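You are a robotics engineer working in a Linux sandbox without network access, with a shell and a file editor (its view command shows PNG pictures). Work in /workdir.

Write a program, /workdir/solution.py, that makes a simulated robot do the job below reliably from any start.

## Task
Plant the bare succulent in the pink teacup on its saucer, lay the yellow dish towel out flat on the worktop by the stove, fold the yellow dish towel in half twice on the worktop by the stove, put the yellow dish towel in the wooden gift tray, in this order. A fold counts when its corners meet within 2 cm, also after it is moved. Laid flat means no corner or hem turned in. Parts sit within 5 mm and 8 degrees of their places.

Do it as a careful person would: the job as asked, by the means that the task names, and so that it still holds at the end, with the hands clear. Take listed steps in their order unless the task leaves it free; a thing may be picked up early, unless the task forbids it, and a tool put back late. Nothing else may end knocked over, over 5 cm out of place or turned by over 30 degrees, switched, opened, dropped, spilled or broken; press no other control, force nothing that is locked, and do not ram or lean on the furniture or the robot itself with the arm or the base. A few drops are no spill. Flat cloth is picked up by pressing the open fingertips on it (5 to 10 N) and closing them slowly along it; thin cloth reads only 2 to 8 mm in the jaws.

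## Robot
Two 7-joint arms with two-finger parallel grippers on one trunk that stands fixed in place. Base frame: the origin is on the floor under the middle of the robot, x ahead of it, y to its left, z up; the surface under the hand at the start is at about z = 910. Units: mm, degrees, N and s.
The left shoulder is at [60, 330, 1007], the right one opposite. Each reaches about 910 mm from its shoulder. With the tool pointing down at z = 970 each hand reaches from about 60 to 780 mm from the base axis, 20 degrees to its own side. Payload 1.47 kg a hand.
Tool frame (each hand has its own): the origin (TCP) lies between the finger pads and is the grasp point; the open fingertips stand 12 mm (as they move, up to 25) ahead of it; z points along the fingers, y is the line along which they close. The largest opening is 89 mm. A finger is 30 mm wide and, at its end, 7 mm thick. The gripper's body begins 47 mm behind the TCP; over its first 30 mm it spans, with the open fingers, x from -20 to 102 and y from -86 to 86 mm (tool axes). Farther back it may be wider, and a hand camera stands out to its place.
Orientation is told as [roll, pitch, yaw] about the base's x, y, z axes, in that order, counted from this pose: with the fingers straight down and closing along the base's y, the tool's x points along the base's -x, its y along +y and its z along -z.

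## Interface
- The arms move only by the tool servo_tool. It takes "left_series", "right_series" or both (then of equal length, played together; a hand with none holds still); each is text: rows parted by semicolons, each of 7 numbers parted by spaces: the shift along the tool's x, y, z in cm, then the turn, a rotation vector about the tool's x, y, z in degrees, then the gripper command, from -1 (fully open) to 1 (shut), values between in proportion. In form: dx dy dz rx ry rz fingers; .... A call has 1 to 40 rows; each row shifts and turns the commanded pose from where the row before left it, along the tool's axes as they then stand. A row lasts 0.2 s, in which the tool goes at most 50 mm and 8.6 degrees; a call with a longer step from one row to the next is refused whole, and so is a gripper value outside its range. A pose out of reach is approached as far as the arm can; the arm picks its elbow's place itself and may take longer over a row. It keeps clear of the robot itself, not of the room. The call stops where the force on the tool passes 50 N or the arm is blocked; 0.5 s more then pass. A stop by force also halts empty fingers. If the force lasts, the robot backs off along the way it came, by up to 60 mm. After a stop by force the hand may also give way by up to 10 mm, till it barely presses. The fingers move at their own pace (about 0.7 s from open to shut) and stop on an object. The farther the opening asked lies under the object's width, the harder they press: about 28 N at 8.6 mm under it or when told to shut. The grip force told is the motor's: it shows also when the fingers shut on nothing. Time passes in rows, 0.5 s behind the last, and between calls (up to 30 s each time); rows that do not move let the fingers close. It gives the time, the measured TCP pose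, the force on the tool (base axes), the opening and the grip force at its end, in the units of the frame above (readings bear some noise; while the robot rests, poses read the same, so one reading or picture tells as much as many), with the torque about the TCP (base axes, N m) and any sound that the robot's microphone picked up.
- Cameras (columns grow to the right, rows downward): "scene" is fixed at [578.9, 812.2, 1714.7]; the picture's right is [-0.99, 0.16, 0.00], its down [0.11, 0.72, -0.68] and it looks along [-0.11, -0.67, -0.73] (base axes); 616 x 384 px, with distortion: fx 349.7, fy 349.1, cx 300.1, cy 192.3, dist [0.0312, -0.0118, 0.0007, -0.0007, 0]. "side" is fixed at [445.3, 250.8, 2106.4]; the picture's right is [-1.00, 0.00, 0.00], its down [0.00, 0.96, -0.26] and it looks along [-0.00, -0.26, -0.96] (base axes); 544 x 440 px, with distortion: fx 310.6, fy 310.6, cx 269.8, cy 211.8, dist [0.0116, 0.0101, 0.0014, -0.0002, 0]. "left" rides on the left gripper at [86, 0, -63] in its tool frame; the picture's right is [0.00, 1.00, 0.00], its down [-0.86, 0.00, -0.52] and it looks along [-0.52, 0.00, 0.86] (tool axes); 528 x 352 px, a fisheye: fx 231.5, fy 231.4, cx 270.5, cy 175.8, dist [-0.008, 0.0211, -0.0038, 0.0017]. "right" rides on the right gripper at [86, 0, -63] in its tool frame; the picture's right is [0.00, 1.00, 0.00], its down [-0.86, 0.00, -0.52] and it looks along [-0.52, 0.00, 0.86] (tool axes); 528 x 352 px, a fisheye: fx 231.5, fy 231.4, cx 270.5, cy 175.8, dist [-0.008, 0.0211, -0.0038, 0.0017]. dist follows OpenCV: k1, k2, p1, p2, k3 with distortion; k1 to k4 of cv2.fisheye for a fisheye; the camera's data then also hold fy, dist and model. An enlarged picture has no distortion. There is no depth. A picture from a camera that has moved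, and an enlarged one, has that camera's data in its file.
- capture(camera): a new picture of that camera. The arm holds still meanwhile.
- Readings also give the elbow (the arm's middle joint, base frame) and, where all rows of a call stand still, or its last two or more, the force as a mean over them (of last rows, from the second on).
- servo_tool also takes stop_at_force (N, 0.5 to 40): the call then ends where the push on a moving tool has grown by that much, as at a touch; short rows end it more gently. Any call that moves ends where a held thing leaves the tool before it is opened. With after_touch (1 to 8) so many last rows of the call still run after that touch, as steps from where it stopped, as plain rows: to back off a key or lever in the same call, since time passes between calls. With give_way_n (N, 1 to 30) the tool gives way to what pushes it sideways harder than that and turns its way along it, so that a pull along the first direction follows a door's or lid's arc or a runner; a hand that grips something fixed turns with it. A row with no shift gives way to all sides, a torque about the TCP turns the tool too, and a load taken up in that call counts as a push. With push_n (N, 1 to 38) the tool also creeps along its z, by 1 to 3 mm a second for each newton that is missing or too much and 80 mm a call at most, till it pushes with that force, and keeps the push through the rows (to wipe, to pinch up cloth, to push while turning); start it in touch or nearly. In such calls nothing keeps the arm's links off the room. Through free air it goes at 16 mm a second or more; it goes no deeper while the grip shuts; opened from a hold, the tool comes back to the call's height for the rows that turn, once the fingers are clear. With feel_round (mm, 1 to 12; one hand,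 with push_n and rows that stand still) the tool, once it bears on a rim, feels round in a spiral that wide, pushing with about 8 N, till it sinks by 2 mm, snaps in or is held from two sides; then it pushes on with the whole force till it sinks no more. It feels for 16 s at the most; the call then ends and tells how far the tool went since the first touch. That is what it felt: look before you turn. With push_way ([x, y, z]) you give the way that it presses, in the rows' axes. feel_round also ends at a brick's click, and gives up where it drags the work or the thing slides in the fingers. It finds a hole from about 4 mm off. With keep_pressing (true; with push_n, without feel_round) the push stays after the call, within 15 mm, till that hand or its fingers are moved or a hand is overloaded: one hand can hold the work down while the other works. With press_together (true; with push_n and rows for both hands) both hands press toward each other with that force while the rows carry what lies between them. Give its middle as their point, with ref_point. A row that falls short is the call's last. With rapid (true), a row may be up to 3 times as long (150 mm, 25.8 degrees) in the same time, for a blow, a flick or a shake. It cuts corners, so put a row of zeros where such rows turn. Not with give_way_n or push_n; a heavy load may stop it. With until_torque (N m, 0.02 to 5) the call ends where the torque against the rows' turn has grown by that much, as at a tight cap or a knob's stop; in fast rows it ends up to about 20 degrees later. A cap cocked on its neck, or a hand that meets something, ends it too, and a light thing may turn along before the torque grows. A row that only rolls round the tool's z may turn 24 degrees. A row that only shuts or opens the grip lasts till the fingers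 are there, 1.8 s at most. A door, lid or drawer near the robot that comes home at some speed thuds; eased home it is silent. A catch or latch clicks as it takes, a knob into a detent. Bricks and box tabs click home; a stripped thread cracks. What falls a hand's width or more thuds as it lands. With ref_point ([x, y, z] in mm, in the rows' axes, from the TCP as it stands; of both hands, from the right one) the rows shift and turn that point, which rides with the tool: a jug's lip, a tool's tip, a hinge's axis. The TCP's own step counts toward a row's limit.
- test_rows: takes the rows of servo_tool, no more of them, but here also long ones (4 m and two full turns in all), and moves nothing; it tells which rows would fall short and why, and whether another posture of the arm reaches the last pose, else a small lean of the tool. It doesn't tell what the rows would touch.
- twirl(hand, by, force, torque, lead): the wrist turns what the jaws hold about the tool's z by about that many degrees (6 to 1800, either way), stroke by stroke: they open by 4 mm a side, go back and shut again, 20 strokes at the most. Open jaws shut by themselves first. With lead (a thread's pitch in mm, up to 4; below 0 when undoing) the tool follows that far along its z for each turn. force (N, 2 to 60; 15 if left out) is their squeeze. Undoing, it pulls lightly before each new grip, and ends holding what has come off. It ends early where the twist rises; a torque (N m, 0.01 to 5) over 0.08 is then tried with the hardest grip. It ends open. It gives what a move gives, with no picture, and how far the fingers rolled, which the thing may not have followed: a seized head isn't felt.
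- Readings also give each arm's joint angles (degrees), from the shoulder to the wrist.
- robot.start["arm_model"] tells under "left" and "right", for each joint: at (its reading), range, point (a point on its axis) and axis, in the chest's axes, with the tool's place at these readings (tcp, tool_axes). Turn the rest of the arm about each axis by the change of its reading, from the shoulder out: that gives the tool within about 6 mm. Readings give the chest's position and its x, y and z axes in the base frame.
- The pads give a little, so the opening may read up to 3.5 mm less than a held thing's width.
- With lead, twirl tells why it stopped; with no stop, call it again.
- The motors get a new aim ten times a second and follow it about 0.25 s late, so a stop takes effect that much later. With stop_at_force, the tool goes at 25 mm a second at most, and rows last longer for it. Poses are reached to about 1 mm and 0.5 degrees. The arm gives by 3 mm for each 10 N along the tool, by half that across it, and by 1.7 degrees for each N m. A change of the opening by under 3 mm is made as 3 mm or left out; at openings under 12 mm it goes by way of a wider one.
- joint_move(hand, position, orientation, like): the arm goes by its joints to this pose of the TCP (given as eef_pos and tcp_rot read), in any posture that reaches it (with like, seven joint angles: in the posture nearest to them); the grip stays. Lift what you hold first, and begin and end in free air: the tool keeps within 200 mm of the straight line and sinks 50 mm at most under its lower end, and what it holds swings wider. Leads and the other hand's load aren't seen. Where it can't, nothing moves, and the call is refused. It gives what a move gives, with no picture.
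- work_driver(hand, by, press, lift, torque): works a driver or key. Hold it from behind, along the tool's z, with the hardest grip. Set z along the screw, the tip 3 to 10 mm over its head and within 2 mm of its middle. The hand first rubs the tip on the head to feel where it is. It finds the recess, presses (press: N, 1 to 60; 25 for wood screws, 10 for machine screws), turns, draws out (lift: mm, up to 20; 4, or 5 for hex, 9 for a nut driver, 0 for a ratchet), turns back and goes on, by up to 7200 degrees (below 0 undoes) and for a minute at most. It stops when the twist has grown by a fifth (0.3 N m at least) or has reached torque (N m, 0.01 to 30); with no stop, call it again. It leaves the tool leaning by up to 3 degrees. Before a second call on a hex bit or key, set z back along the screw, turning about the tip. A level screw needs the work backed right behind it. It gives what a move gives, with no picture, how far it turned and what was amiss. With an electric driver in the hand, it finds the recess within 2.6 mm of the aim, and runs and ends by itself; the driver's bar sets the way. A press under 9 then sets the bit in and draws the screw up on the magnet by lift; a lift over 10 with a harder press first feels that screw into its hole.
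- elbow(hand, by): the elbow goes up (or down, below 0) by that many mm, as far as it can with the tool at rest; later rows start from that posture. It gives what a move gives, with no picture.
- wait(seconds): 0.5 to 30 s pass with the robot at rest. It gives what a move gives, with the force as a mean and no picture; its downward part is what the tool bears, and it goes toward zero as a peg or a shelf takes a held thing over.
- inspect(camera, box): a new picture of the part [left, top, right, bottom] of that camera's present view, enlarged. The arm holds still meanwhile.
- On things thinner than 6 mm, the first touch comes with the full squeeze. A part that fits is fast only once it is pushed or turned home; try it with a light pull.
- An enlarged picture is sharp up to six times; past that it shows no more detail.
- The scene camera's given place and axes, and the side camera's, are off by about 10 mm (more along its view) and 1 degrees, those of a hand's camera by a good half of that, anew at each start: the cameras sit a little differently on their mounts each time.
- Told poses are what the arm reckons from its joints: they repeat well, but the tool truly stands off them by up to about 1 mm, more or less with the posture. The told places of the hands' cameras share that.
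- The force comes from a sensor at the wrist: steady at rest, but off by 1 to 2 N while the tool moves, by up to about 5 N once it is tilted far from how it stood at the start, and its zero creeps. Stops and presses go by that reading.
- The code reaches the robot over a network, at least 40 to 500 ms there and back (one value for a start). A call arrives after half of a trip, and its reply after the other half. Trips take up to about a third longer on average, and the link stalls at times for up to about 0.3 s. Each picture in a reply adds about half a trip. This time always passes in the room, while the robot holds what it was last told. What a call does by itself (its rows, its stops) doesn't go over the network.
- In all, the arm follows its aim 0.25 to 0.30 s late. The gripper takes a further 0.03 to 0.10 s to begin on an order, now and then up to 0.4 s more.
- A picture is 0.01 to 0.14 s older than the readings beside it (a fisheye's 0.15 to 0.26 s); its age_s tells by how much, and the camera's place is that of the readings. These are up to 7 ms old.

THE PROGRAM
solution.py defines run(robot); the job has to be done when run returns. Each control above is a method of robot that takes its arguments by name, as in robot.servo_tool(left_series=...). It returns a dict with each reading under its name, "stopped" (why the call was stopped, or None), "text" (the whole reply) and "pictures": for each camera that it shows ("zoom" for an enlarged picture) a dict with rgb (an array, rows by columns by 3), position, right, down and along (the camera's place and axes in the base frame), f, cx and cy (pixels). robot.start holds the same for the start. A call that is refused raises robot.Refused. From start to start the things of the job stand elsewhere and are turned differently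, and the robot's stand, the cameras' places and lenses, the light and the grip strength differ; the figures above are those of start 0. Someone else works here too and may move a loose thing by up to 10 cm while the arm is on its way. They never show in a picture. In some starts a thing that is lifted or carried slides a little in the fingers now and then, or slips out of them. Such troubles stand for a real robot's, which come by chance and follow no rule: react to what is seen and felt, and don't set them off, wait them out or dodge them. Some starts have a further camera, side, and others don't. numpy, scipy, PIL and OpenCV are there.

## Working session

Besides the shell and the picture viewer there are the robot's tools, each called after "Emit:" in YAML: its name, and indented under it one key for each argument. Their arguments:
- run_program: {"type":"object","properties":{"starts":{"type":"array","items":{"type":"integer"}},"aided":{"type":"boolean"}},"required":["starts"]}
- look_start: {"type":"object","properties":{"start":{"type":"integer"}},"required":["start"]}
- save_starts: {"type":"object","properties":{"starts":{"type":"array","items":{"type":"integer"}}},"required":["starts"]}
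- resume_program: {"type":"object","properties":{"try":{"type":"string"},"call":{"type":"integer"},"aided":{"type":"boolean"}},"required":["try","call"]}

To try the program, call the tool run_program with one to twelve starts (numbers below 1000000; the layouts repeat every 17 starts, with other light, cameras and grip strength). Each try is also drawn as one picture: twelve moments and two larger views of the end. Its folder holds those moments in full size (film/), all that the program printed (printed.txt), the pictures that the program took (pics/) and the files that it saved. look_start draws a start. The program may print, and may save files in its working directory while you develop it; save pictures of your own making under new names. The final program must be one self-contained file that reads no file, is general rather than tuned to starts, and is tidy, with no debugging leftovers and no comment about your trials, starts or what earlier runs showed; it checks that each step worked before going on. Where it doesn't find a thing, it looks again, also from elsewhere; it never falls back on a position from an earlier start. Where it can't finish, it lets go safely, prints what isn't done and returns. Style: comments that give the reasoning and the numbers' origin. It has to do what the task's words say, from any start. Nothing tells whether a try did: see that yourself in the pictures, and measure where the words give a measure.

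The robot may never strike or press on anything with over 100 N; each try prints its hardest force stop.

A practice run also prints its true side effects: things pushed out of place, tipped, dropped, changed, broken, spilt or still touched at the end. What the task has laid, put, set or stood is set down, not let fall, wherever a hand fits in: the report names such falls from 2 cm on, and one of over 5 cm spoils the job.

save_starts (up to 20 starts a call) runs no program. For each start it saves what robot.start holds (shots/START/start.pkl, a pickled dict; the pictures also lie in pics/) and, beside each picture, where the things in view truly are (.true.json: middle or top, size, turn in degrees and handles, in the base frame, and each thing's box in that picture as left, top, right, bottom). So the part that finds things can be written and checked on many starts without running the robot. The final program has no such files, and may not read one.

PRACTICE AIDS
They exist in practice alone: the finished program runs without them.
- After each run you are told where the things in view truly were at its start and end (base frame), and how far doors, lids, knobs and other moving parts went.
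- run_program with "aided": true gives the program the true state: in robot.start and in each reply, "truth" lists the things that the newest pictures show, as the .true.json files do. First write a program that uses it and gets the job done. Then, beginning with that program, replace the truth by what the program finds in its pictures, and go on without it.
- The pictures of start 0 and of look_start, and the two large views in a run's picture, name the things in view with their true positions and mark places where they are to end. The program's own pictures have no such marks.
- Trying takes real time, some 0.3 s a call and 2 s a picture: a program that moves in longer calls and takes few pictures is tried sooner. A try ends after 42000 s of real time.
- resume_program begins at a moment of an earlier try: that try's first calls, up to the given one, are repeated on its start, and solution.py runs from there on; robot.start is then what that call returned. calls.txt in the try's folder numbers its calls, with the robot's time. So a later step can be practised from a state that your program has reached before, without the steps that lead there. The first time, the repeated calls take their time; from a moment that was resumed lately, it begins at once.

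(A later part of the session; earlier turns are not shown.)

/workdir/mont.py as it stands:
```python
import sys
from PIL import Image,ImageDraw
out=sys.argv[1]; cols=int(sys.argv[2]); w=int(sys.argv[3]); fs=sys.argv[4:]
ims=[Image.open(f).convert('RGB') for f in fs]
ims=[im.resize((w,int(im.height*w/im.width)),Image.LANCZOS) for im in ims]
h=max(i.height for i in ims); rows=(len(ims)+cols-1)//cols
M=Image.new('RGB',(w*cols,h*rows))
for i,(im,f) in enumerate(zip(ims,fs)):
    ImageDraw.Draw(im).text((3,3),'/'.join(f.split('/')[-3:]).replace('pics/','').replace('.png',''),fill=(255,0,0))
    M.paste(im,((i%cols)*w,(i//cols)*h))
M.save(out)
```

Emit:
run_program:
  starts: [34,35,36,37,38,39,40,41,42,43,44,45]

```text
start 34: the program ran to its end; ended at 620 s after 360 calls; force stops 0; side effects: none; picture: runs/057_start34/film.png
truly, at the start (base frame, mm): small pink saucer middle [423.0, -155.0, 919.0], turned -49.0 degrees; pink teacup middle [636.0, -259.0, 936.0], turned -49.0 degrees; bare succulent middle [704.0, -349.0, 945.0], turned -71.0 degrees; yellow dish towel middle [620.0, 68.0, 939.0], its own corners [[582.0, 206.0, 922.0], [647.0, 153.0, 911.0], [676.0, -35.0, 911.0], [571.0, 126.0, 948.0]], 17% lying open; worktop by the stove top [510.0, 0.0, 910.0], turned -90.0 degrees; tray top [572.0, 393.0, 917.0], turned -112.0 degrees; green trellis dome middle [308.0, -550.0, 948.0], turned -90.0 degrees; sweet pea seedling middle [257.0, -670.0, 951.0], turned -90.0 degrees; old red saucepan middle [402.0, -675.0, 962.0], turned -90.0 degrees; sweet pea seedling middle [257.0, -742.0, 951.0], turned -90.0 degrees; beaded cane middle [462.0, -895.0, 1060.0], turned -90.0 degrees; sweet pea seedling middle [257.0, -814.0, 951.0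], turned -90.0 degrees; blue trellis hoop middle [526.0, -550.0, 918.0], turned -90.0 degrees; beaded cane middle [462.0, -945.0, 1060.0], turned -90.0 degrees; yellow ball finial middle [252.0, -882.0, 929.0], turned -90.0 degrees; beaded cane middle [462.0, -995.0, 1060.0], turned -90.0 degrees
truly, at the end (base frame, mm): small pink saucer middle [564.0, -287.0, 919.0], turned 4.0 degrees; pink teacup middle [568.0, -296.0, 941.0], turned -58.0 degrees; bare succulent middle [564.0, -289.0, 962.0], turned -66.0 degrees; yellow dish towel middle [584.0, 390.0, 920.0], its own corners [[456.0, 359.0, 920.0], [453.0, 364.0, 920.0], [453.0, 365.0, 918.0], [458.0, 367.0, 923.0]], 27% lying open; worktop by the stove top [510.0, 0.0, 910.0], turned -90.0 degrees; tray top [578.0, 395.0, 917.0], turned -113.0 degrees; green trellis dome middle [308.0, -550.0, 948.0], turned -90.0 degrees; sweet pea seedling middle [257.0, -670.0, 951.0], turned -90.0 degrees; blue trellis hoop middle [526.0, -550.0, 918.0], turned -90.0 degrees; wooden gift tray middle [578.0, 395.0, 930.0], turned -113.0 degrees; sweet pea seedling middle [257.0, -742.0, 951.0], turned -90.0 degrees; old red saucepan middle [402.0, -675.0, 962.0], turned -90.0 degrees
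truly, parts that move: middle back unit cupboard door turns from 0 (shut) to 94 (open) degrees: 0 at the start, 0 to 0 on the way, 0 at the end
Trying again: the teacup is not where it was
The job is done.

start 35: the program ran to its end; ended at 663 s after 381 calls; force stops 4, the hardest at 85 N; side effects: none; picture: runs/057_start35/film.png
truly, at the start (base frame, mm): small pink saucer middle [522.0, -450.0, 919.0], turned 119.0 degrees; pink teacup middle [690.0, -453.0, 936.0], turned -128.0 degrees; bare succulent middle [730.0, -616.0, 945.0], turned 131.0 degrees; yellow dish towel middle [606.0, -141.0, 936.0], its own corners [[568.0, 1.0, 926.0], [646.0, -67.0, 914.0], [600.0, -250.0, 912.0], [579.0, -76.0, 953.0]], 19% lying open; worktop by the stove top [510.0, -200.0, 910.0], turned -90.0 degrees; tray top [636.0, 195.0, 917.0], turned -94.0 degrees
truly, at the end (base frame, mm): small pink saucer middle [524.0, -451.0, 919.0], turned 118.0 degrees; pink teacup middle [518.0, -459.0, 941.0], turned -132.0 degrees; bare succulent middle [523.0, -450.0, 962.0], turned 141.0 degrees; yellow dish towel middle [625.0, 201.0, 922.0], its own corners [[522.0, 121.0, 920.0], [519.0, 126.0, 920.0], [518.0, 126.0, 918.0], [519.0, 130.0, 925.0]], 27% lying open; worktop by the stove top [510.0, -200.0, 910.0], turned -90.0 degrees; tray top [626.0, 199.0, 917.0], turned -92.0 degrees; cooker oven dial middle [180.0, 547.0, 833.0], turned to 0.0 degrees (shut 0.0, open 260.0); green trellis dome middle [308.0, -750.0, 948.0], turned -90.0 degrees
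truly, parts that move: cooker oven dial turns from 0 (shut) to 260 (open) degrees: 0 at the start, 0 to 0 on the way, 0 at the end
Trying again: the towel's tip did not come up on the worktop
Trying again: stopped in row 3 (left hand): the force on the tool passed its limit at 52 N (the readings are from after the stop); the commanded pose is now the measured one
Trying again: stopped in row 4 (left hand): the force on the tool passed its limit at 85 N (the readings are from after the stop); the commanded pose is now the measured one
The job is done.

start 36: the program ran to its end; ended at 733 s after 357 calls; force stops 0; side effects: none; picture: runs/057_start36/film.png
truly, at the start (base frame, mm): small pink saucer middle [418.0, -210.0, 919.0], turned -13.0 degrees; pink teacup middle [634.0, -30.0, 936.0], turned 103.0 degrees; bare succulent middle [731.0, -265.0, 945.0], turned 56.0 degrees; yellow dish towel middle [704.0, 117.0, 937.0], its own corners [[592.0, 218.0, 916.0], [687.0, 194.0, 911.0], [765.0, 19.0, 911.0], [649.0, 173.0, 952.0]], 19% lying open; worktop by the stove top [510.0, 100.0, 910.0], turned -90.0 degrees; tray top [492.0, 490.0, 917.0], turned -96.0 degrees
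truly, at the end (base frame, mm): small pink saucer middle [558.0, -282.0, 919.0], turned -26.0 degrees; pink teacup middle [558.0, -275.0, 941.0], turned 84.0 degrees; bare succulent middle [556.0, -286.0, 962.0], turned 57.0 degrees; yellow dish towel middle [493.0, 491.0, 921.0], its own corners [[373.0, 434.0, 924.0], [378.0, 435.0, 918.0], [379.0, 427.0, 923.0], [372.0, 431.0, 922.0]], 27% lying open; worktop by the stove top [510.0, 100.0, 910.0], turned -90.0 degrees; tray top [493.0, 491.0, 917.0], turned -96.0 degrees; green trellis dome middle [308.0, -450.0, 948.0], turned -90.0 degrees; sweet pea seedling middle [257.0, -570.0, 951.0], turned -90.0 degrees; sweet pea seedling middle [257.0, -642.0, 951.0], turned -90.0 degrees; wooden gift tray middle [493.0, 491.0, 930.0], turned -96.0 degrees; old red saucepan middle [402.0, -575.0, 962.0], turned -90.0 degrees; blue trellis hoop middle [526.0, -450.0, 918.0], turned -90.0 degrees; sweet pea seedling middle [257.0, -714.0, 951.0], turned -90.0 degrees
Trying again: a corner could not be pinched
The job is done.

start 37: the program ran to its end; ended at 691 s after 369 calls; force stops 0; side effects: none; picture: runs/057_start37/film.png
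truly, at the start (base frame, mm): small pink saucer middle [609.0, -307.0, 919.0], turned -119.0 degrees; pink teacup middle [682.0, -174.0, 936.0], turned 177.0 degrees; bare succulent middle [657.0, -434.0, 945.0], turned 106.0 degrees; yellow dish towel middle [588.0, -21.0, 935.0], its own corners [[465.0, 30.0, 925.0], [568.0, 74.0, 912.0], [693.0, -127.0, 911.0], [529.0, 4.0, 932.0]], 20% lying open; worktop by the stove top [510.0, 0.0, 910.0], turned -90.0 degrees; tray top [496.0, 391.0, 917.0], turned -96.0 degrees; green trellis dome middle [308.0, -550.0, 948.0], turned -90.0 degrees; blue trellis hoop middle [526.0, -550.0, 918.0], turned -90.0 degrees
truly, at the end (base frame, mm): small pink saucer middle [608.0, -311.0, 919.0], turned -119.0 degrees; pink teacup middle [600.0, -310.0, 941.0], turned 163.0 degrees; bare succulent middle [607.0, -313.0, 962.0], turned 118.0 degrees; yellow dish towel middle [499.0, 394.0, 921.0], its own corners [[386.0, 328.0, 926.0], [389.0, 330.0, 918.0], [385.0, 328.0, 919.0], [386.0, 321.0, 920.0]], 26% lying open; worktop by the stove top [510.0, 0.0, 910.0], turned -90.0 degrees; tray top [496.0, 392.0, 917.0], turned -96.0 degrees; green trellis dome middle [308.0, -550.0, 948.0], turned -90.0 degrees; wooden gift tray middle [496.0, 392.0, 930.0], turned -96.0 degrees; sweet pea seedling middle [257.0, -670.0, 951.0], turned -90.0 degrees; blue trellis hoop middle [526.0, -550.0, 918.0], turned -90.0 degrees; sweet pea seedling middle [257.0, -742.0, 951.0], turned -90.0 degrees; old red saucepan middle [402.0, -675.0, 962.0], turned -90.0 degrees
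Trying again: the succulent has been moved
The job is done.

start 38: the program ran to its end; ended at 714 s after 370 calls; force stops 0; side effects: none; picture: runs/057_start38/film.png
truly, at the start (base frame, mm): small pink saucer middle [536.0, -353.0, 919.0], turned -81.0 degrees; pink teacup middle [663.0, -267.0, 936.0], turned -63.0 degrees; bare succulent middle [684.0, -447.0, 945.0], turned -152.0 degrees; yellow dish towel middle [559.0, -6.0, 933.0], its own corners [[477.0, 102.0, 922.0], [572.0, 70.0, 923.0], [613.0, -117.0, 911.0], [497.0, 37.0, 946.0]], 19% lying open; worktop by the stove top [510.0, 0.0, 910.0], turned -90.0 degrees; tray top [535.0, 471.0, 917.0], turned -83.0 degrees; sweet pea seedling middle [257.0, -670.0, 951.0], turned -90.0 degrees; green trellis dome middle [308.0, -550.0, 948.0], turned -90.0 degrees; old red saucepan middle [402.0, -675.0, 962.0], turned -90.0 degrees; sweet pea seedling middle [257.0, -742.0, 951.0], turned -90.0 degrees; sweet pea seedling middle [257.0, -814.0, 951.0], turned -90.0 degrees; beaded cane middle [462.0, -895.0, 1060.0], turned -90.0 degrees; blue trellis hoop middle [526.0, -550.0, 918.0], turned -90.0 degrees; beaded cane middle [462.0, -945.0, 1060.0], turned -90.0 degrees; yellow ball finial middle [252.0, -882.0, 929.0], turned -90.0 degrees; beaded cane middle [462.0, -995.0, 1060.0], turned -90.0 degrees
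truly, at the end (base frame, mm): small pink saucer middle [536.0, -353.0, 919.0], turned -81.0 degrees; pink teacup middle [539.0, -361.0, 941.0], turned -72.0 degrees; bare succulent middle [537.0, -351.0, 962.0], turned -141.0 degrees; yellow dish towel middle [532.0, 475.0, 921.0], its own corners [[442.0, 377.0, 920.0], [439.0, 382.0, 918.0], [435.0, 387.0, 918.0], [444.0, 380.0, 922.0]], 27% lying open; worktop by the stove top [510.0, 0.0, 910.0], turned -90.0 degrees; tray top [536.0, 472.0, 917.0], turned -82.0 degrees; green trellis dome middle [308.0, -550.0, 948.0], turned -90.0 degrees; sweet pea seedling middle [257.0, -670.0, 951.0], turned -90.0 degrees; wooden gift tray middle [536.0, 472.0, 930.0], turned -82.0 degrees; blue trellis hoop middle [526.0, -550.0, 918.0], turned -90.0 degrees; sweet pea seedling middle [257.0, -742.0, 951.0], turned -90.0 degrees; old red saucepan middle [402.0, -675.0, 962.0], turned -90.0 degrees
The job is done.

start 39: the program ran to its end; ended at 942 s after 431 calls; force stops 0; side effects: none; picture: runs/057_start39/film.png
truly, at the start (base frame, mm): small pink saucer middle [478.0, -195.0, 919.0], turned -143.0 degrees; pink teacup middle [673.0, -338.0, 936.0], turned -73.0 degrees; bare succulent middle [443.0, -350.0, 945.0], turned 54.0 degrees; yellow dish towel middle [697.0, 7.0, 936.0], its own corners [[591.0, 99.0, 918.0], [681.0, 80.0, 913.0], [789.0, -67.0, 911.0], [615.0, 38.0, 945.0]], 17% lying open; worktop by the stove top [510.0, 0.0, 910.0], turned -90.0 degrees; tray top [524.0, 473.0, 917.0], turned -102.0 degrees
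truly, at the end (base frame, mm): small pink saucer middle [557.0, -284.0, 919.0], turned -156.0 degrees; pink teacup middle [561.0, -291.0, 941.0], turned -67.0 degrees; bare succulent middle [556.0, -284.0, 962.0], turned 61.0 degrees; yellow dish towel middle [529.0, 478.0, 921.0], its own corners [[404.0, 431.0, 918.0], [412.0, 422.0, 926.0], [412.0, 419.0, 924.0], [411.0, 420.0, 918.0]], 27% lying open; worktop by the stove top [510.0, 0.0, 910.0], turned -90.0 degrees; tray top [526.0, 473.0, 917.0], turned -102.0 degrees; green trellis dome middle [308.0, -550.0, 948.0], turned -90.0 degrees; sweet pea seedling middle [257.0, -670.0, 951.0], turned -90.0 degrees; wooden gift tray middle [526.0, 473.0, 930.0], turned -102.0 degrees; blue trellis hoop middle [526.0, -550.0, 918.0], turned -90.0 degrees; sweet pea seedling middle [257.0, -742.0, 951.0], turned -90.0 degrees; old red saucepan middle [402.0, -675.0, 962.0], turned -90.0 degrees
The job is done.

start 40: the program ran to its end; ended at 653 s after 309 calls; force stops 0; side effects: none; picture: runs/057_start40/film.png
truly, at the start (base frame, mm): small pink saucer middle [573.0, -280.0, 919.0], turned -95.0 degrees; pink teacup middle [706.0, -235.0, 936.0], turned 177.0 degrees; bare succulent middle [765.0, -419.0, 945.0], turned -141.0 degrees; yellow dish towel middle [598.0, -93.0, 933.0], its own corners [[492.0, 3.0, 922.0], [610.0, -12.0, 911.0], [667.0, -211.0, 911.0], [542.0, -77.0, 965.0]], 23% lying open; worktop by the stove top [510.0, -100.0, 910.0], turned -90.0 degrees; tray top [552.0, 305.0, 917.0], turned -117.0 degrees; green trellis dome middle [308.0, -650.0, 948.0], turned -90.0 degrees; sweet pea seedling middle [257.0, -770.0, 951.0], turned -90.0 degrees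; wooden gift tray middle [552.0, 305.0, 930.0], turned -117.0 degrees; sweet pea seedling middle [257.0, -842.0, 951.0], turned -90.0 degrees
truly, at the end (base frame, mm): small pink saucer middle [572.0, -281.0, 919.0], turned -95.0 degrees; pink teacup middle [564.0, -281.0, 941.0], turned 175.0 degrees; bare succulent middle [574.0, -280.0, 962.0], turned -110.0 degrees; yellow dish towel middle [549.0, 307.0, 922.0], its own corners [[420.0, 280.0, 921.0], [420.0, 291.0, 919.0], [420.0, 290.0, 918.0], [428.0, 286.0, 923.0]], 27% lying open; worktop by the stove top [510.0, -100.0, 910.0], turned -90.0 degrees; tray top [551.0, 306.0, 917.0], turned -117.0 degrees; green trellis dome middle [308.0, -650.0, 948.0], turned -90.0 degrees; wooden gift tray middle [551.0, 306.0, 930.0], turned -117.0 degrees
truly, parts that move: middle back unit cupboard door turns from 0 (shut) to 94 (open) degrees: 0 at the start, 0 to 0 on the way, 0 at the end; cooker oven dial turns from 0 (shut) to 260 (open) degrees: 0 at the start, 0 to 0 on the way, 0 at the end; left back unit cupboard door turns from 0 (shut) to 94 (open) degrees: 0 at the start, 0 to 0 on the way, 0 at the end
Trying again: what the hand carried slipped out
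The job is done.

start 41: the program ran to its end; ended at 644 s after 364 calls; force stops 0; side effects: none; picture: runs/057_start41/film.png
truly, at the start (base frame, mm): small pink saucer middle [514.0, -314.0, 919.0], turned -149.0 degrees; pink teacup middle [670.0, -245.0, 936.0], turned 99.0 degrees; bare succulent middle [644.0, -418.0, 945.0], turned 96.0 degrees; yellow dish towel middle [607.0, -28.0, 936.0], its own corners [[554.0, 73.0, 924.0], [644.0, 48.0, 928.0], [630.0, -159.0, 911.0], [563.0, 46.0, 941.0]], 18% lying open; worktop by the stove top [510.0, 0.0, 910.0], turned -90.0 degrees; tray top [516.0, 366.0, 917.0], turned -96.0 degrees; sweet pea seedling middle [257.0, -670.0, 951.0], turned -90.0 degrees; green trellis dome middle [308.0, -550.0, 948.0], turned -90.0 degrees; old red saucepan middle [402.0, -675.0, 962.0], turned -90.0 degrees; sweet pea seedling middle [257.0, -742.0, 951.0], turned -90.0 degrees; sweet pea seedling middle [257.0, -814.0, 951.0], turned -90.0 degrees; beaded cane middle [462.0, -895.0, 1060.0], turned -90.0 degrees; blue trellis hoop middle [526.0, -550.0, 918.0], turned -90.0 degrees; beaded cane middle [462.0, -945.0, 1060.0], turned -90.0 degrees; yellow ball finial middle [252.0, -882.0, 929.0], turned -90.0 degrees; beaded cane middle [462.0, -995.0, 1060.0], turned -90.0 degrees
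truly, at the end (base frame, mm): small pink saucer middle [514.0, -314.0, 919.0], turned -149.0 degrees; pink teacup middle [511.0, -305.0, 941.0], turned 98.0 degrees; bare succulent middle [514.0, -314.0, 962.0], turned 107.0 degrees; yellow dish towel middle [515.0, 364.0, 921.0], its own corners [[397.0, 306.0, 929.0], [404.0, 306.0, 918.0], [398.0, 305.0, 919.0], [397.0, 299.0, 921.0]], 27% lying open; worktop by the stove top [510.0, 0.0, 910.0], turned -90.0 degrees; tray top [518.0, 367.0, 917.0], turned -97.0 degrees; green trellis dome middle [308.0, -550.0, 948.0], turned -90.0 degrees; wooden gift tray middle [518.0, 367.0, 930.0], turned -97.0 degrees; sweet pea seedling middle [257.0, -670.0, 951.0], turned -90.0 degrees; blue trellis hoop middle [526.0, -550.0, 918.0], turned -90.0 degrees; sweet pea seedling middle [257.0, -742.0, 951.0], turned -90.0 degrees; old red saucepan middle [402.0, -675.0, 962.0], turned -90.0 degrees
truly, parts that move: middle back unit cupboard door turns from 0 (shut) to 94 (open) degrees: 0 at the start, 0 to 0 on the way, 0 at the end
Trying again: the teacup has been moved
Trying again: stopped in row 2 (right hand): the force on the tool changed by as much as was asked; the commanded pose now lies on the row's line, as far along as the tool got
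The job is done.

start 42: the program ran to its end; ended at 1003 s after 499 calls; force stops 0; side effects: none; picture: runs/057_start42/film.png
truly, at the start (base frame, mm): small pink saucer middle [561.0, -138.0, 919.0], turned -61.0 degrees; pink teacup middle [728.0, -344.0, 936.0], turned -78.0 degrees; bare succulent middle [475.0, -354.0, 945.0], turned -77.0 degrees; yellow dish towel middle [707.0, 34.0, 934.0], its own corners [[575.0, 76.0, 917.0], [676.0, 116.0, 926.0], [815.0, -34.0, 911.0], [635.0, 67.0, 951.0]], 22% lying open; worktop by the stove top [510.0, 0.0, 910.0], turned -90.0 degrees; tray top [564.0, 312.0, 917.0], turned -96.0 degrees; green trellis dome middle [308.0, -550.0, 948.0], turned -90.0 degrees; sweet pea seedling middle [257.0, -670.0, 951.0], turned -90.0 degrees; old red saucepan middle [402.0, -675.0, 962.0], turned -90.0 degrees; sweet pea seedling middle [257.0, -742.0, 951.0], turned -90.0 degrees; beaded cane middle [462.0, -895.0, 1060.0], turned -90.0 degrees; sweet pea seedling middle [257.0, -814.0, 951.0], turned -90.0 degrees; blue trellis hoop middle [526.0, -550.0, 918.0], turned -90.0 degrees; beaded cane middle [462.0, -945.0, 1060.0], turned -90.0 degrees; yellow ball finial middle [252.0, -882.0, 929.0], turned -90.0 degrees; beaded cane middle [462.0, -995.0, 1060.0], turned -90.0 degrees
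truly, at the end (base frame, mm): small pink saucer middle [561.0, -286.0, 919.0], turned -77.0 degrees; pink teacup middle [564.0, -293.0, 941.0], turned -72.0 degrees; bare succulent middle [561.0, -285.0, 962.0], turned -66.0 degrees; yellow dish towel middle [557.0, 311.0, 921.0], its own corners [[439.0, 249.0, 920.0], [439.0, 252.0, 920.0], [439.0, 252.0, 918.0], [442.0, 256.0, 926.0]], 27% lying open; worktop by the stove top [510.0, 0.0, 910.0], turned -90.0 degrees; tray top [562.0, 314.0, 917.0], turned -96.0 degrees; green trellis dome middle [308.0, -550.0, 948.0], turned -90.0 degrees; sweet pea seedling middle [257.0, -670.0, 951.0], turned -90.0 degrees; blue trellis hoop middle [526.0, -550.0, 918.0], turned -90.0 degrees; wooden gift tray middle [562.0, 314.0, 930.0], turned -96.0 degrees; sweet pea seedling middle [257.0, -742.0, 951.0], turned -90.0 degrees; old red saucepan middle [402.0, -675.0, 962.0], turned -90.0 degrees
Trying again: the succulent is not in the jaws
Trying again: two opposite corners were not found
The job is done.

start 43: the program ran to its end; ended at 659 s after 346 calls; force stops 0; side effects: none; picture: runs/057_start43/film.png
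truly, at the start (base frame, mm): small pink saucer middle [497.0, -260.0, 919.0], turned -95.0 degrees; pink teacup middle [699.0, -249.0, 936.0], turned -146.0 degrees; bare succulent middle [692.0, -499.0, 945.0], turned 149.0 degrees; yellow dish towel middle [605.0, -54.0, 935.0], its own corners [[531.0, 64.0, 937.0], [625.0, 32.0, 911.0], [653.0, -172.0, 911.0], [575.0, 33.0, 944.0]], 22% lying open; worktop by the stove top [510.0, -50.0, 910.0], turned -90.0 degrees; tray top [499.0, 310.0, 917.0], turned -84.0 degrees; green trellis dome middle [308.0, -600.0, 948.0], turned -90.0 degrees; sweet pea seedling middle [257.0, -720.0, 951.0], turned -90.0 degrees; sweet pea seedling middle [257.0, -792.0, 951.0], turned -90.0 degrees; wooden gift tray middle [499.0, 310.0, 930.0], turned -84.0 degrees; old red saucepan middle [402.0, -725.0, 962.0], turned -90.0 degrees; sweet pea seedling middle [257.0, -864.0, 951.0], turned -90.0 degrees; blue trellis hoop middle [526.0, -600.0, 918.0], turned -90.0 degrees
truly, at the end (base frame, mm): small pink saucer middle [561.0, -289.0, 919.0], turned -99.0 degrees; pink teacup middle [554.0, -292.0, 941.0], turned -149.0 degrees; bare succulent middle [561.0, -289.0, 962.0], turned 169.0 degrees; yellow dish towel middle [496.0, 303.0, 921.0], its own corners [[395.0, 221.0, 927.0], [393.0, 223.0, 918.0], [394.0, 218.0, 919.0], [394.0, 218.0, 921.0]], 27% lying open; worktop by the stove top [510.0, -50.0, 910.0], turned -90.0 degrees; tray top [498.0, 309.0, 917.0], turned -84.0 degrees; green trellis dome middle [308.0, -600.0, 948.0], turned -90.0 degrees; wooden gift tray middle [498.0, 309.0, 930.0], turned -84.0 degrees; sweet pea seedling middle [257.0, -720.0, 951.0], turned -90.0 degrees; blue trellis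 hoop middle [526.0, -600.0, 918.0], turned -90.0 degrees
truly, parts that move: cooker oven dial turns from 0 (shut) to 260 (open) degrees: 0 at the start, 0 to 0 on the way, 0 at the end
The job is done.

start 44: the program ran to its end; ended at 672 s after 376 calls; force stops 0; side effects: none; picture: runs/057_start44/film.png
truly, at the start (base frame, mm): small pink saucer middle [373.0, -348.0, 919.0], turned -127.0 degrees; pink teacup middle [644.0, -234.0, 936.0], turned -96.0 degrees; bare succulent middle [549.0, -412.0, 945.0], turned -107.0 degrees; yellow dish towel middle [610.0, -88.0, 935.0], its own corners [[514.0, 22.0, 914.0], [599.0, -12.0, 911.0], [706.0, -175.0, 911.0], [541.0, -45.0, 950.0]], 19% lying open; worktop by the stove top [510.0, -50.0, 910.0], turned -90.0 degrees; tray top [618.0, 326.0, 917.0], turned -78.0 degrees
truly, at the end (base frame, mm): small pink saucer middle [560.0, -309.0, 919.0], turned -122.0 degrees; pink teacup middle [557.0, -318.0, 941.0], turned -104.0 degrees; bare succulent middle [559.0, -311.0, 962.0], turned -96.0 degrees; yellow dish towel middle [611.0, 330.0, 920.0], its own corners [[516.0, 233.0, 920.0], [522.0, 232.0, 920.0], [523.0, 236.0, 925.0], [517.0, 239.0, 918.0]], 27% lying open; worktop by the stove top [510.0, -50.0, 910.0], turned -90.0 degrees; tray top [614.0, 327.0, 917.0], turned -79.0 degrees; green trellis dome middle [308.0, -600.0, 948.0], turned -90.0 degrees; sweet pea seedling middle [257.0, -720.0, 951.0], turned -90.0 degrees; blue trellis hoop middle [526.0, -600.0, 918.0], turned -90.0 degrees; wooden gift tray middle [614.0, 327.0, 930.0], turned -79.0 degrees
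truly, parts that move: cooker oven dial turns from 0 (shut) to 260 (open) degrees: 0 at the start, 0 to 0 on the way, 0 at the end
The job is done.

start 45: the program ran to its end; ended at 550 s after 292 calls; force stops 0; side effects: none; picture: runs/057_start45/film.png
truly, at the start (base frame, mm): small pink saucer middle [480.0, -69.0, 919.0], turned 14.0 degrees; pink teacup middle [714.0, -118.0, 936.0], turned -39.0 degrees; bare succulent middle [625.0, -257.0, 945.0], turned -15.0 degrees; yellow dish towel middle [609.0, 65.0, 934.0], its own corners [[550.0, 208.0, 920.0], [635.0, 139.0, 911.0], [649.0, -49.0, 911.0], [567.0, 116.0, 917.0]], 20% lying open; worktop by the stove top [510.0, 100.0, 910.0], turned -90.0 degrees; tray top [567.0, 504.0, 917.0], turned -117.0 degrees; beaded cane middle [462.0, -795.0, 1060.0], turned -90.0 degrees; old red saucepan middle [402.0, -575.0, 962.0], turned -90.0 degrees; beaded cane middle [462.0, -845.0, 1060.0], turned -90.0 degrees; beaded cane middle [462.0, -895.0, 1060.0], turned -90.0 degrees; trellis leaflet middle [716.0, -610.0, 1043.0], turned -90.0 degrees; sweet pea seedling middle [257.0, -642.0, 951.0], turned -90.0 degrees; blue trellis hoop middle [526.0, -450.0, 918.0], turned -90.0 degrees; sweet pea seedling middle [257.0, -570.0, 951.0], turned -90.0 degrees; sweet pea seedling middle [257.0, -714.0, 951.0], turned -90.0 degrees; cane rack middle [462.0, -870.0, 930.0], turned -90.0 degrees
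truly, at the end (base frame, mm): small pink saucer middle [532.0, -289.0, 919.0], turned -12.0 degrees; pink teacup middle [537.0, -295.0, 941.0], turned -53.0 degrees; bare succulent middle [530.0, -288.0, 962.0], turned -17.0 degrees; yellow dish towel middle [568.0, 497.0, 922.0], its own corners [[438.0, 474.0, 921.0], [440.0, 481.0, 920.0], [436.0, 481.0, 918.0], [441.0, 481.0, 923.0]], 27% lying open; worktop by the stove top [510.0, 100.0, 910.0], turned -90.0 degrees; tray top [564.0, 504.0, 917.0], turned -117.0 degrees; green trellis dome middle [308.0, -450.0, 948.0], turned -90.0 degrees; sweet pea seedling middle [257.0, -570.0, 951.0], turned -90.0 degrees; sweet pea seedling middle [257.0, -642.0, 951.0], turned -90.0 degrees; old red saucepan middle [402.0, -575.0, 962.0], turned -90.0 degrees; blue trellis hoop middle [526.0, -450.0, 918.0], turned -90.0 degrees; sweet pea seedling middle [257.0, -714.0, 951.0], turned -90.0 degrees; wooden gift tray middle [564.0, 504.0, 930.0], turned -117.0 degrees
The job is done.
```

```bash
cd /workdir && mkdir -p bak/src057 && cp src/[a-j]_*.py bak/src057/ && cp solution.py bak/solution057.py && ls runs/057_start35 runs/057_start35/film && cat runs/057_start35/printed.txt && grep -n -i "stop" runs/057_start35/calls.txt | cut -c1-260 | head -40; head -5 runs/057_start35/calls.txt | cut -c1-300
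```

```text
runs/057_start35:
calls.txt
film
film.png
pics
printed.txt
solution.py

runs/057_start35/film:
00_0s.png
01_30s.png
02_60s.png
03_95s.png
04_122s.png
05_164s.png
06_214s.png
07_264s.png
08_329s.png
09_442s.png
10_548s.png
11_663s.png
Trying again: the towel's tip did not come up on the worktop
Trying again: stopped in row 3 (left hand): the force on the tool passed its limit at 52 N (the readings are from after the stop); the commanded pose is now the measured one
Trying again: stopped in row 4 (left hand): the force on the tool passed its limit at 85 N (the readings are from after the stop); the commanded pose is now the measured one
The job is done.
1 7.2 s servo_tool
2 8.3 s wait
3 8.4 s capture
4 8.6 s capture
5 11.9 s servo_tool
```

View /workdir/runs/057_start35/film.png

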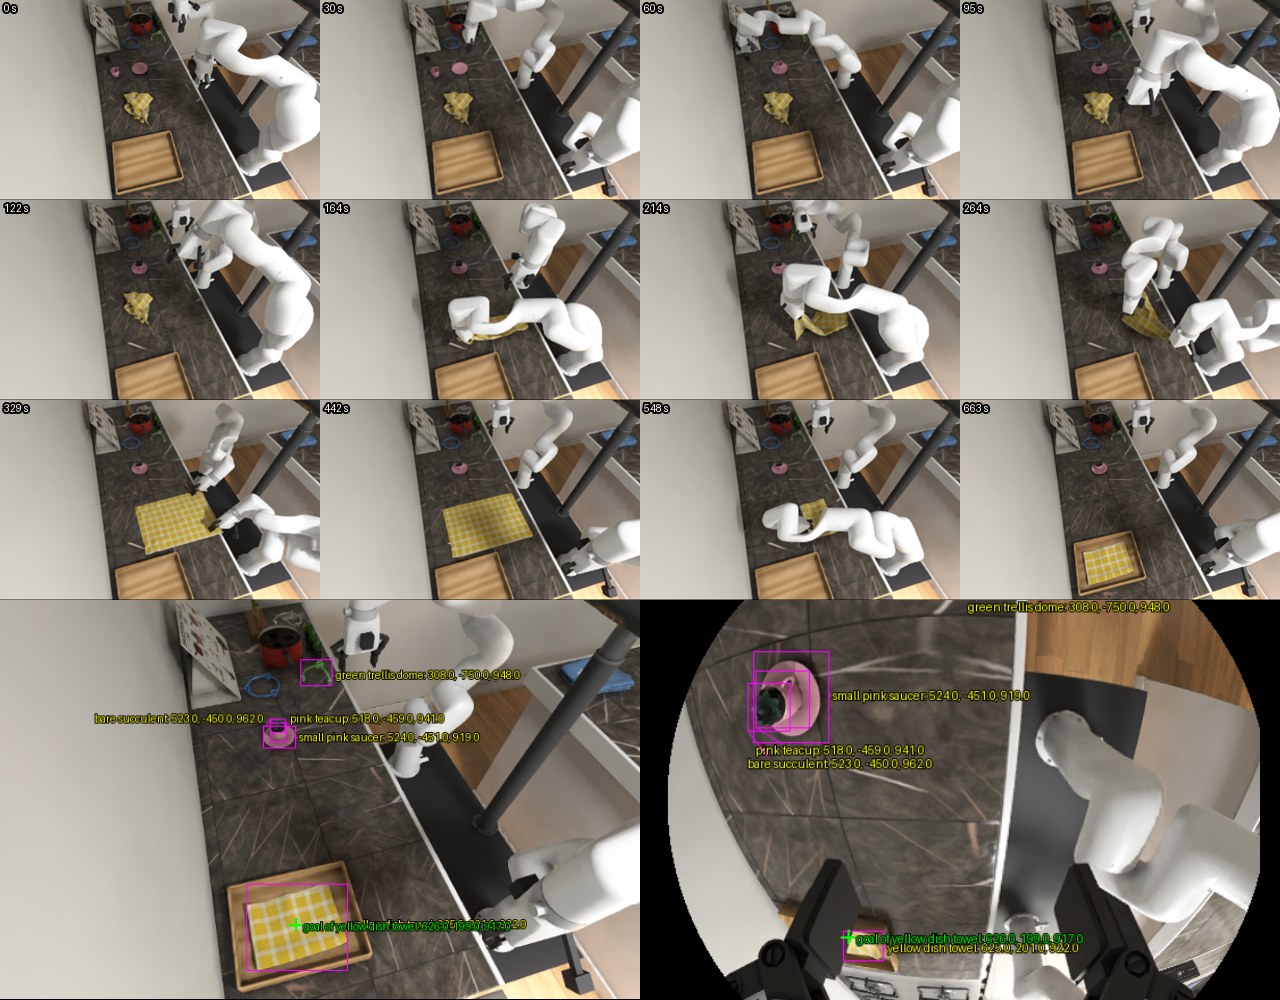

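```bash
cd /workdir && awk '$2>255 && $2<470' runs/057_start35/calls.txt | awk '{printf "%s:%s:%s ", $1,$2,substr($4,1,4)} END{print ""}'; ls runs/057_start35/pics | tr '\n' ' ' | cut -c1-3000
```

```text
149:256.5:serv 150:259.5:serv 151:261.7:serv 152:262.5:serv 153:263.9:serv 154:266.8:serv 155:269.5:serv 156:276.2:serv 157:277.8:serv 158:280.5:serv 159:284.4:serv 160:287.1:serv 161:287.1:capt 162:287.3:insp 163:288.4:serv 164:288.5:capt 165:288.6:insp 166:290.4:serv 167:292.5:serv 168:292.6:capt 169:292.7:insp 170:296.0:serv 171:298.3:serv 172:298.4:capt 173:298.5:insp 174:300.8:serv 175:304.5:serv 176:306.6:serv 177:308.7:serv 178:311.4:serv 179:312.4:serv 180:314.1:serv 181:314.2:capt 182:314.3:insp 183:314.5:capt 184:314.6:insp 185:317.1:serv 186:318.3:serv 187:328.9:serv 188:329.8:serv 189:332.6:serv 190:335.7:serv 191:335.8:capt 192:336.0:insp 193:337.1:serv 194:337.2:capt 195:337.3:insp 196:338.4:serv 197:340.4:serv 198:340.5:capt 199:340.7:insp 200:343.3:serv 201:345.9:serv 202:346.0:capt 203:346.1:insp 204:348.6:serv 205:351.4:serv 206:353.6:serv 207:355.7:serv 208:357.2:serv 209:358.2:serv 210:360.1:serv 211:360.2:capt 212:360.3:insp 213:360.6:capt 214:360.8:insp 215:363.0:serv 216:364.2:serv 217:374.9:serv 218:375.8:serv 219:378.6:serv 220:382.1:serv 221:382.1:capt 222:382.3:insp 223:383.4:serv 224:386.2:serv 225:386.3:capt 226:386.4:insp 227:389.0:serv 228:391.5:serv 229:391.6:capt 230:391.8:insp 231:394.3:serv 232:396.9:serv 233:399.1:serv 234:401.2:serv 235:402.6:serv 236:403.6:serv 237:405.3:serv 238:405.4:capt 239:405.6:insp 240:405.7:capt 241:405.9:insp 242:408.1:serv 243:409.5:serv 244:411.5:serv 245:412.6:serv 246:414.2:serv 247:419.2:serv 248:424.3:serv 249:427.5:serv 250:431.8:serv 251:434.8:serv 252:434.9:capt 253:435.1:insp 254:437.0:serv 255:439.0:serv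 256:439.1:capt 257:439.3:insp 258:441.8:serv 259:444.2:serv 260:444.3:capt 261:444.5:insp 262:447.0:serv 263:449.8:serv 264:451.8:serv 265:453.9:serv 266:455.9:serv 267:456.9:serv 268:458.6:serv 269:458.7:capt 270:458.8:insp 271:459.0:capt 272:459.1:insp 273:461.5:serv 274:463.0:serv 275:465.0:serv 276:466.8:serv 277:468.6:serv 
000_left.json 000_left.png 000_right.json 000_right.png 000_scene.json 000_scene.png 000_side.json 000_side.png 004_left.json 004_left.png 005_right.json 005_right.png 009_left.json 009_left.png 010_right.json 010_right.png 013_left.json 013_left.png 014_right.json 014_right.png 018_right.json 018_right.png 019_zoom.json 019_zoom.png 021_right.json 021_right.png 023_zoom.json 023_zoom.png 025_right.json 025_right.png 026_zoom.json 026_zoom.png 028_right.json 028_right.png 034_right.json 034_right.png 041_right.json 041_right.png 042_zoom.json 042_zoom.png 044_right.json 044_right.png 045_zoom.json 045_zoom.png 047_right.json 047_right.png 048_zoom.json 048_zoom.png 051_right.json 051_right.png 061_right.json 061_right.png 067_right.json 067_right.png 068_zoom.json 068_zoom.png 072_left.json 072_left.png 077_left.json 077_left.png 079_left.json 079_left.png 089_left.json 089_left.png 092_left.json 092_left.png 093_zoom.json 093_zoom.png 095_left.json 095_left.png 096_zoom.json 096_zoom.png 100_left.json 100_left.png 101_zoom.json 101_zoom.png 109_right.json 109_right.png 113_right.json 113_right.png 114_zoom.json 114_zoom.png 120_right.json 120_right.png 121_zoom.json 121_zoom.png 132_left.json 132_left.png 133_zoom.json 133_zoom.png 136_left.json 136_left.png 137_zoom.json 137_zoom.png 144_right.json 144_right.png 149_right.json 149_right.png 150_zoom.json 150_zoom.png 153_right.json 153_right.png 154_zoom.json 154_zoom.png 159_right.json 159_right.png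 161_zoom.json 161_zoom.png 173_right.json 173_right.png 174_zoom.json 174_zoom.png 176_right.json 176_right.png 177_zoom.json 177_zoom.png 192_left.json 192_left.png 193_zoom.json 193_zoom.png 195_left.json 195_left.png 196_zoom.json 196_zoom.png 200_left.json 200_left.png 201_zoom.json 201_zoom.png 204_right.json 204_right.png 205_zoom.json 205_zoom.png 214_left.json 214_left.png 215_zoom.json 215_zoom.png 216_right.json 216_right.png 217_zoom.json 217_zoom.png 225_left.json 225_left.png 226_zoom.json 226_zoom.png 228_left.json 228_left.png 229_zoom.json 229_zoom.png 232_left.json 232_left.png 233_zoom.json 233_zoom.png 236_right.json 236_right.png 237_zoom.json 237_zoom.png 246_left.json 246_left.png 247_zoom.json 247_zoom.png 248_right.json 248_right.png 249_zoom.json 249_zoom.png 257_left.json 257_left.png 258_zoom.json 258_zoom.png 261_left.json 261_left.png 262_zoom.json 262_zoom.png 265_right.json 265_right.png 266_zoom.json 266_zoom.png 275_left.json 275_left.png 276_zoom.json 276_zoom.png 277_right.json 277_right.png 278_zoom.json 278_zoom.png 290_left.json 290_left.png 291_zoom.json 291_zoom.png 294_left.json 294_left.png 295_zoom.json 295_zoom.png 299_right.json 299_right.png 300_zoom.json 300_zoom.png 308_left.json 308_left.png 309_zoom.json 309_zoom.png 310_right.json 310_right.png 311_zoom.json 311_zoom.png 321_left.json 321_left.png 322_zoom.json 322_zoom.png 323_right.json 323_right.png 324_zoom.json 324_zoom.png 330_left.json 330_left.png 331_zoom.json 331_zoom.png 338_left.json 33
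```

View /workdir/runs/057_start35/film/08_329s.png

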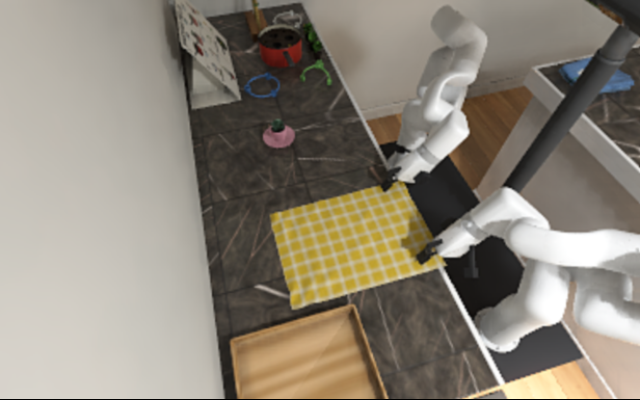

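```bash
cd /workdir && cat lib.py | head -60; cat runs/057_start35/pics/214_left.json; cat t28.py | head -40
```

```text
import glob,pickle,time
import numpy as np
from PIL import Image
DEBUG=True
for _f in sorted(glob.glob('/workdir/src/[a-j]_*.py')): exec(compile(open(_f).read(),_f,'exec'))
np.set_printoptions(precision=2, suppress=True, linewidth=200)
def load_views(d):
    K,mount,cast=pickle.load(open(d+'/views.pkl','rb'))
    e=Eyes(None); e.mount,e.cast=mount,cast; e.front,e.wall=198.,822.
    out=[]
    for tag,h,pic,low,shape,step,T,*r in K:
        out.append((tag,View(h,pic,mount[h]),Sheet(low,low+(np.array(shape)-1)*step,step,*r[:1]),T,*r[1:]))
    return e,out
def tile(ims,cols,w,name='v/m.png'):
    ims=[cv2.resize(np.ascontiguousarray(i),(w,w),interpolation=cv2.INTER_AREA if i.shape[0]>w else cv2.INTER_LINEAR) for i in ims]
    ims=[i if i.ndim==3 else np.dstack([i]*3) for i in ims]
    ims+= [ims[0]*0]*(-len(ims)%cols)
    Image.fromarray(np.vstack([np.hstack(ims[i:i+cols]) for i in range(0,len(ims),cols)])).save(name)
def draw(c,view,tag='',T=None,marks=()):
    rgb,_=view.lay_out(c.sheet, c.level); im=np.ascontiguousarray(rgb.copy()); im[~c.seen]//=3
    f=lambda p: tuple(int(round(v)) for v in ((np.array(p[:2])-c.sheet.low)/c.sheet.step)[::-1])
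    k=max(1,im.shape[0]//300)
    if len(c.ring): cv2.polylines(im,[np.array([f(p) for p in c.ring])],True,(255,0,0),k)
    for t in c.tips():
        for h in t.hems: cv2.line(im,f(t.xy),f(t.xy+25*way(h)),(0,0,255),k+1)
    if T and 'yellow dish towel' in T:
        for p in T['yellow dish towel']['own_corners']: cv2.circle(im,f(p),3*k,(0,255,255),k)
    for m in marks: cv2.circle(im,f(m),3*k,(255,0,255),-1)
    cv2.putText(im,tag,(3,14*k),0,.45*k,(0,255,0),k)
    return im
import json,os
def load_pic(f):
    p=json.load(open(f[:-3]+'json')); p['rgb']=np.array(Image.open(f).convert('RGB')); return p
class FakeArms:
    def __init__(s,pics): s.pics=pics
    def move(s,*a,**k): return True
    def call(s,name,**k):
        if name=='capture': return {'pictures':{k['camera']:s.pics[k['camera']].pop(0)}}
def load_survey(d):
    c=d+'/svy.pkl'
    pics={h:[load_pic(f) for f in sorted(glob.glob(f'{d}/pics/*_{h}.png'))[1:4]] for h in HANDS}
    if os.path.exists(c):
        e=Eyes(None); e.mount,e.cast=pickle.load(open(c,'rb'))
        V=[View(h,pics[h][i],e.mount[h]) for i in range(3) for h in HANDS]; e.find_edges(V)
    else:
        e=Eyes(FakeArms(pics)); V=e.survey(); pickle.dump((e.mount,e.cast),open(c,'wb'))
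    n=int(d.split('start')[1])%17
    T={}
    for f in glob.glob(f'shots/{n}/pics/*.true.json')+glob.glob(f'shots/{n}/*.true.json'):
        j=json.load(open(f))
        for t in (j if isinstance(j,list) else j['things']): T[t['name']]=t
    return e,V,T
{"position": [185.8, 223.8, 1116.7], "right": [0.8192, -0.0037, 0.5735], "down": [-0.2999, -0.8551, 0.4229], "along": [0.4888, -0.5186, -0.7016], "f": 231.5, "cx": 270.5, "cy": 175.8, "fy": 231.4, "dist": [-0.008, 0.0211, -0.0038, 0.0017], "model": "fisheye", "age_s": 0.165}from lib import *
from multiprocessing import Pool
def one(d):
    e,V,T=load_survey(d); r=(e.front,e.wall)
    e,V=load_views(d); out=[]
    for tag,view,sheet,T,*_ in V:
        if not any(k in tag for k in('is_flat','fold')): continue
        c=Cloth(e,view,sheet)
        if c.area<30000: continue
        f=Folder(None,e); f.cloth,f.patch=c,Patch(c); got=[]
        f.slide=lambda poses,mid,turn,goal: got.extend([mid,turn]); f.overhang()
        out.append((d[5:8]+'_'+d[14:],tag[:3],round((got[0]-f.patch.hems[0].mean(0))[0],1),round(got[1]-f.patch.slant,1),round(f.patch.flaw)))
    return r,out
if __name__=='__main__':
    R=Pool(8).map(one,sorted(glob.glob('runs/056_*'))); print([r[0] for r in R]); O=sum([r[1] for r in R],[])
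    A=np.array([o[2:] for o in O]); g=A[A[:,2]<12]; print('neat',len(g),g.mean(0),g.std(0),g.min(0),g.max(0)); print([tuple(map(str,o)) for o in O if o[4]>=12 and abs(o[2])>6])
```

```bash
cd /workdir && r=runs/057_start35/pics; python3 mont.py v/m.png 4 380 $r/214_left.png $r/215_zoom.png $r/216_right.png $r/217_zoom.png $r/246_left.png $r/247_zoom.png $r/248_right.png $r/249_zoom.png $r/275_left.png $r/276_zoom.png $r/277_right.png $r/278_zoom.png
```

```text
(no output)
```

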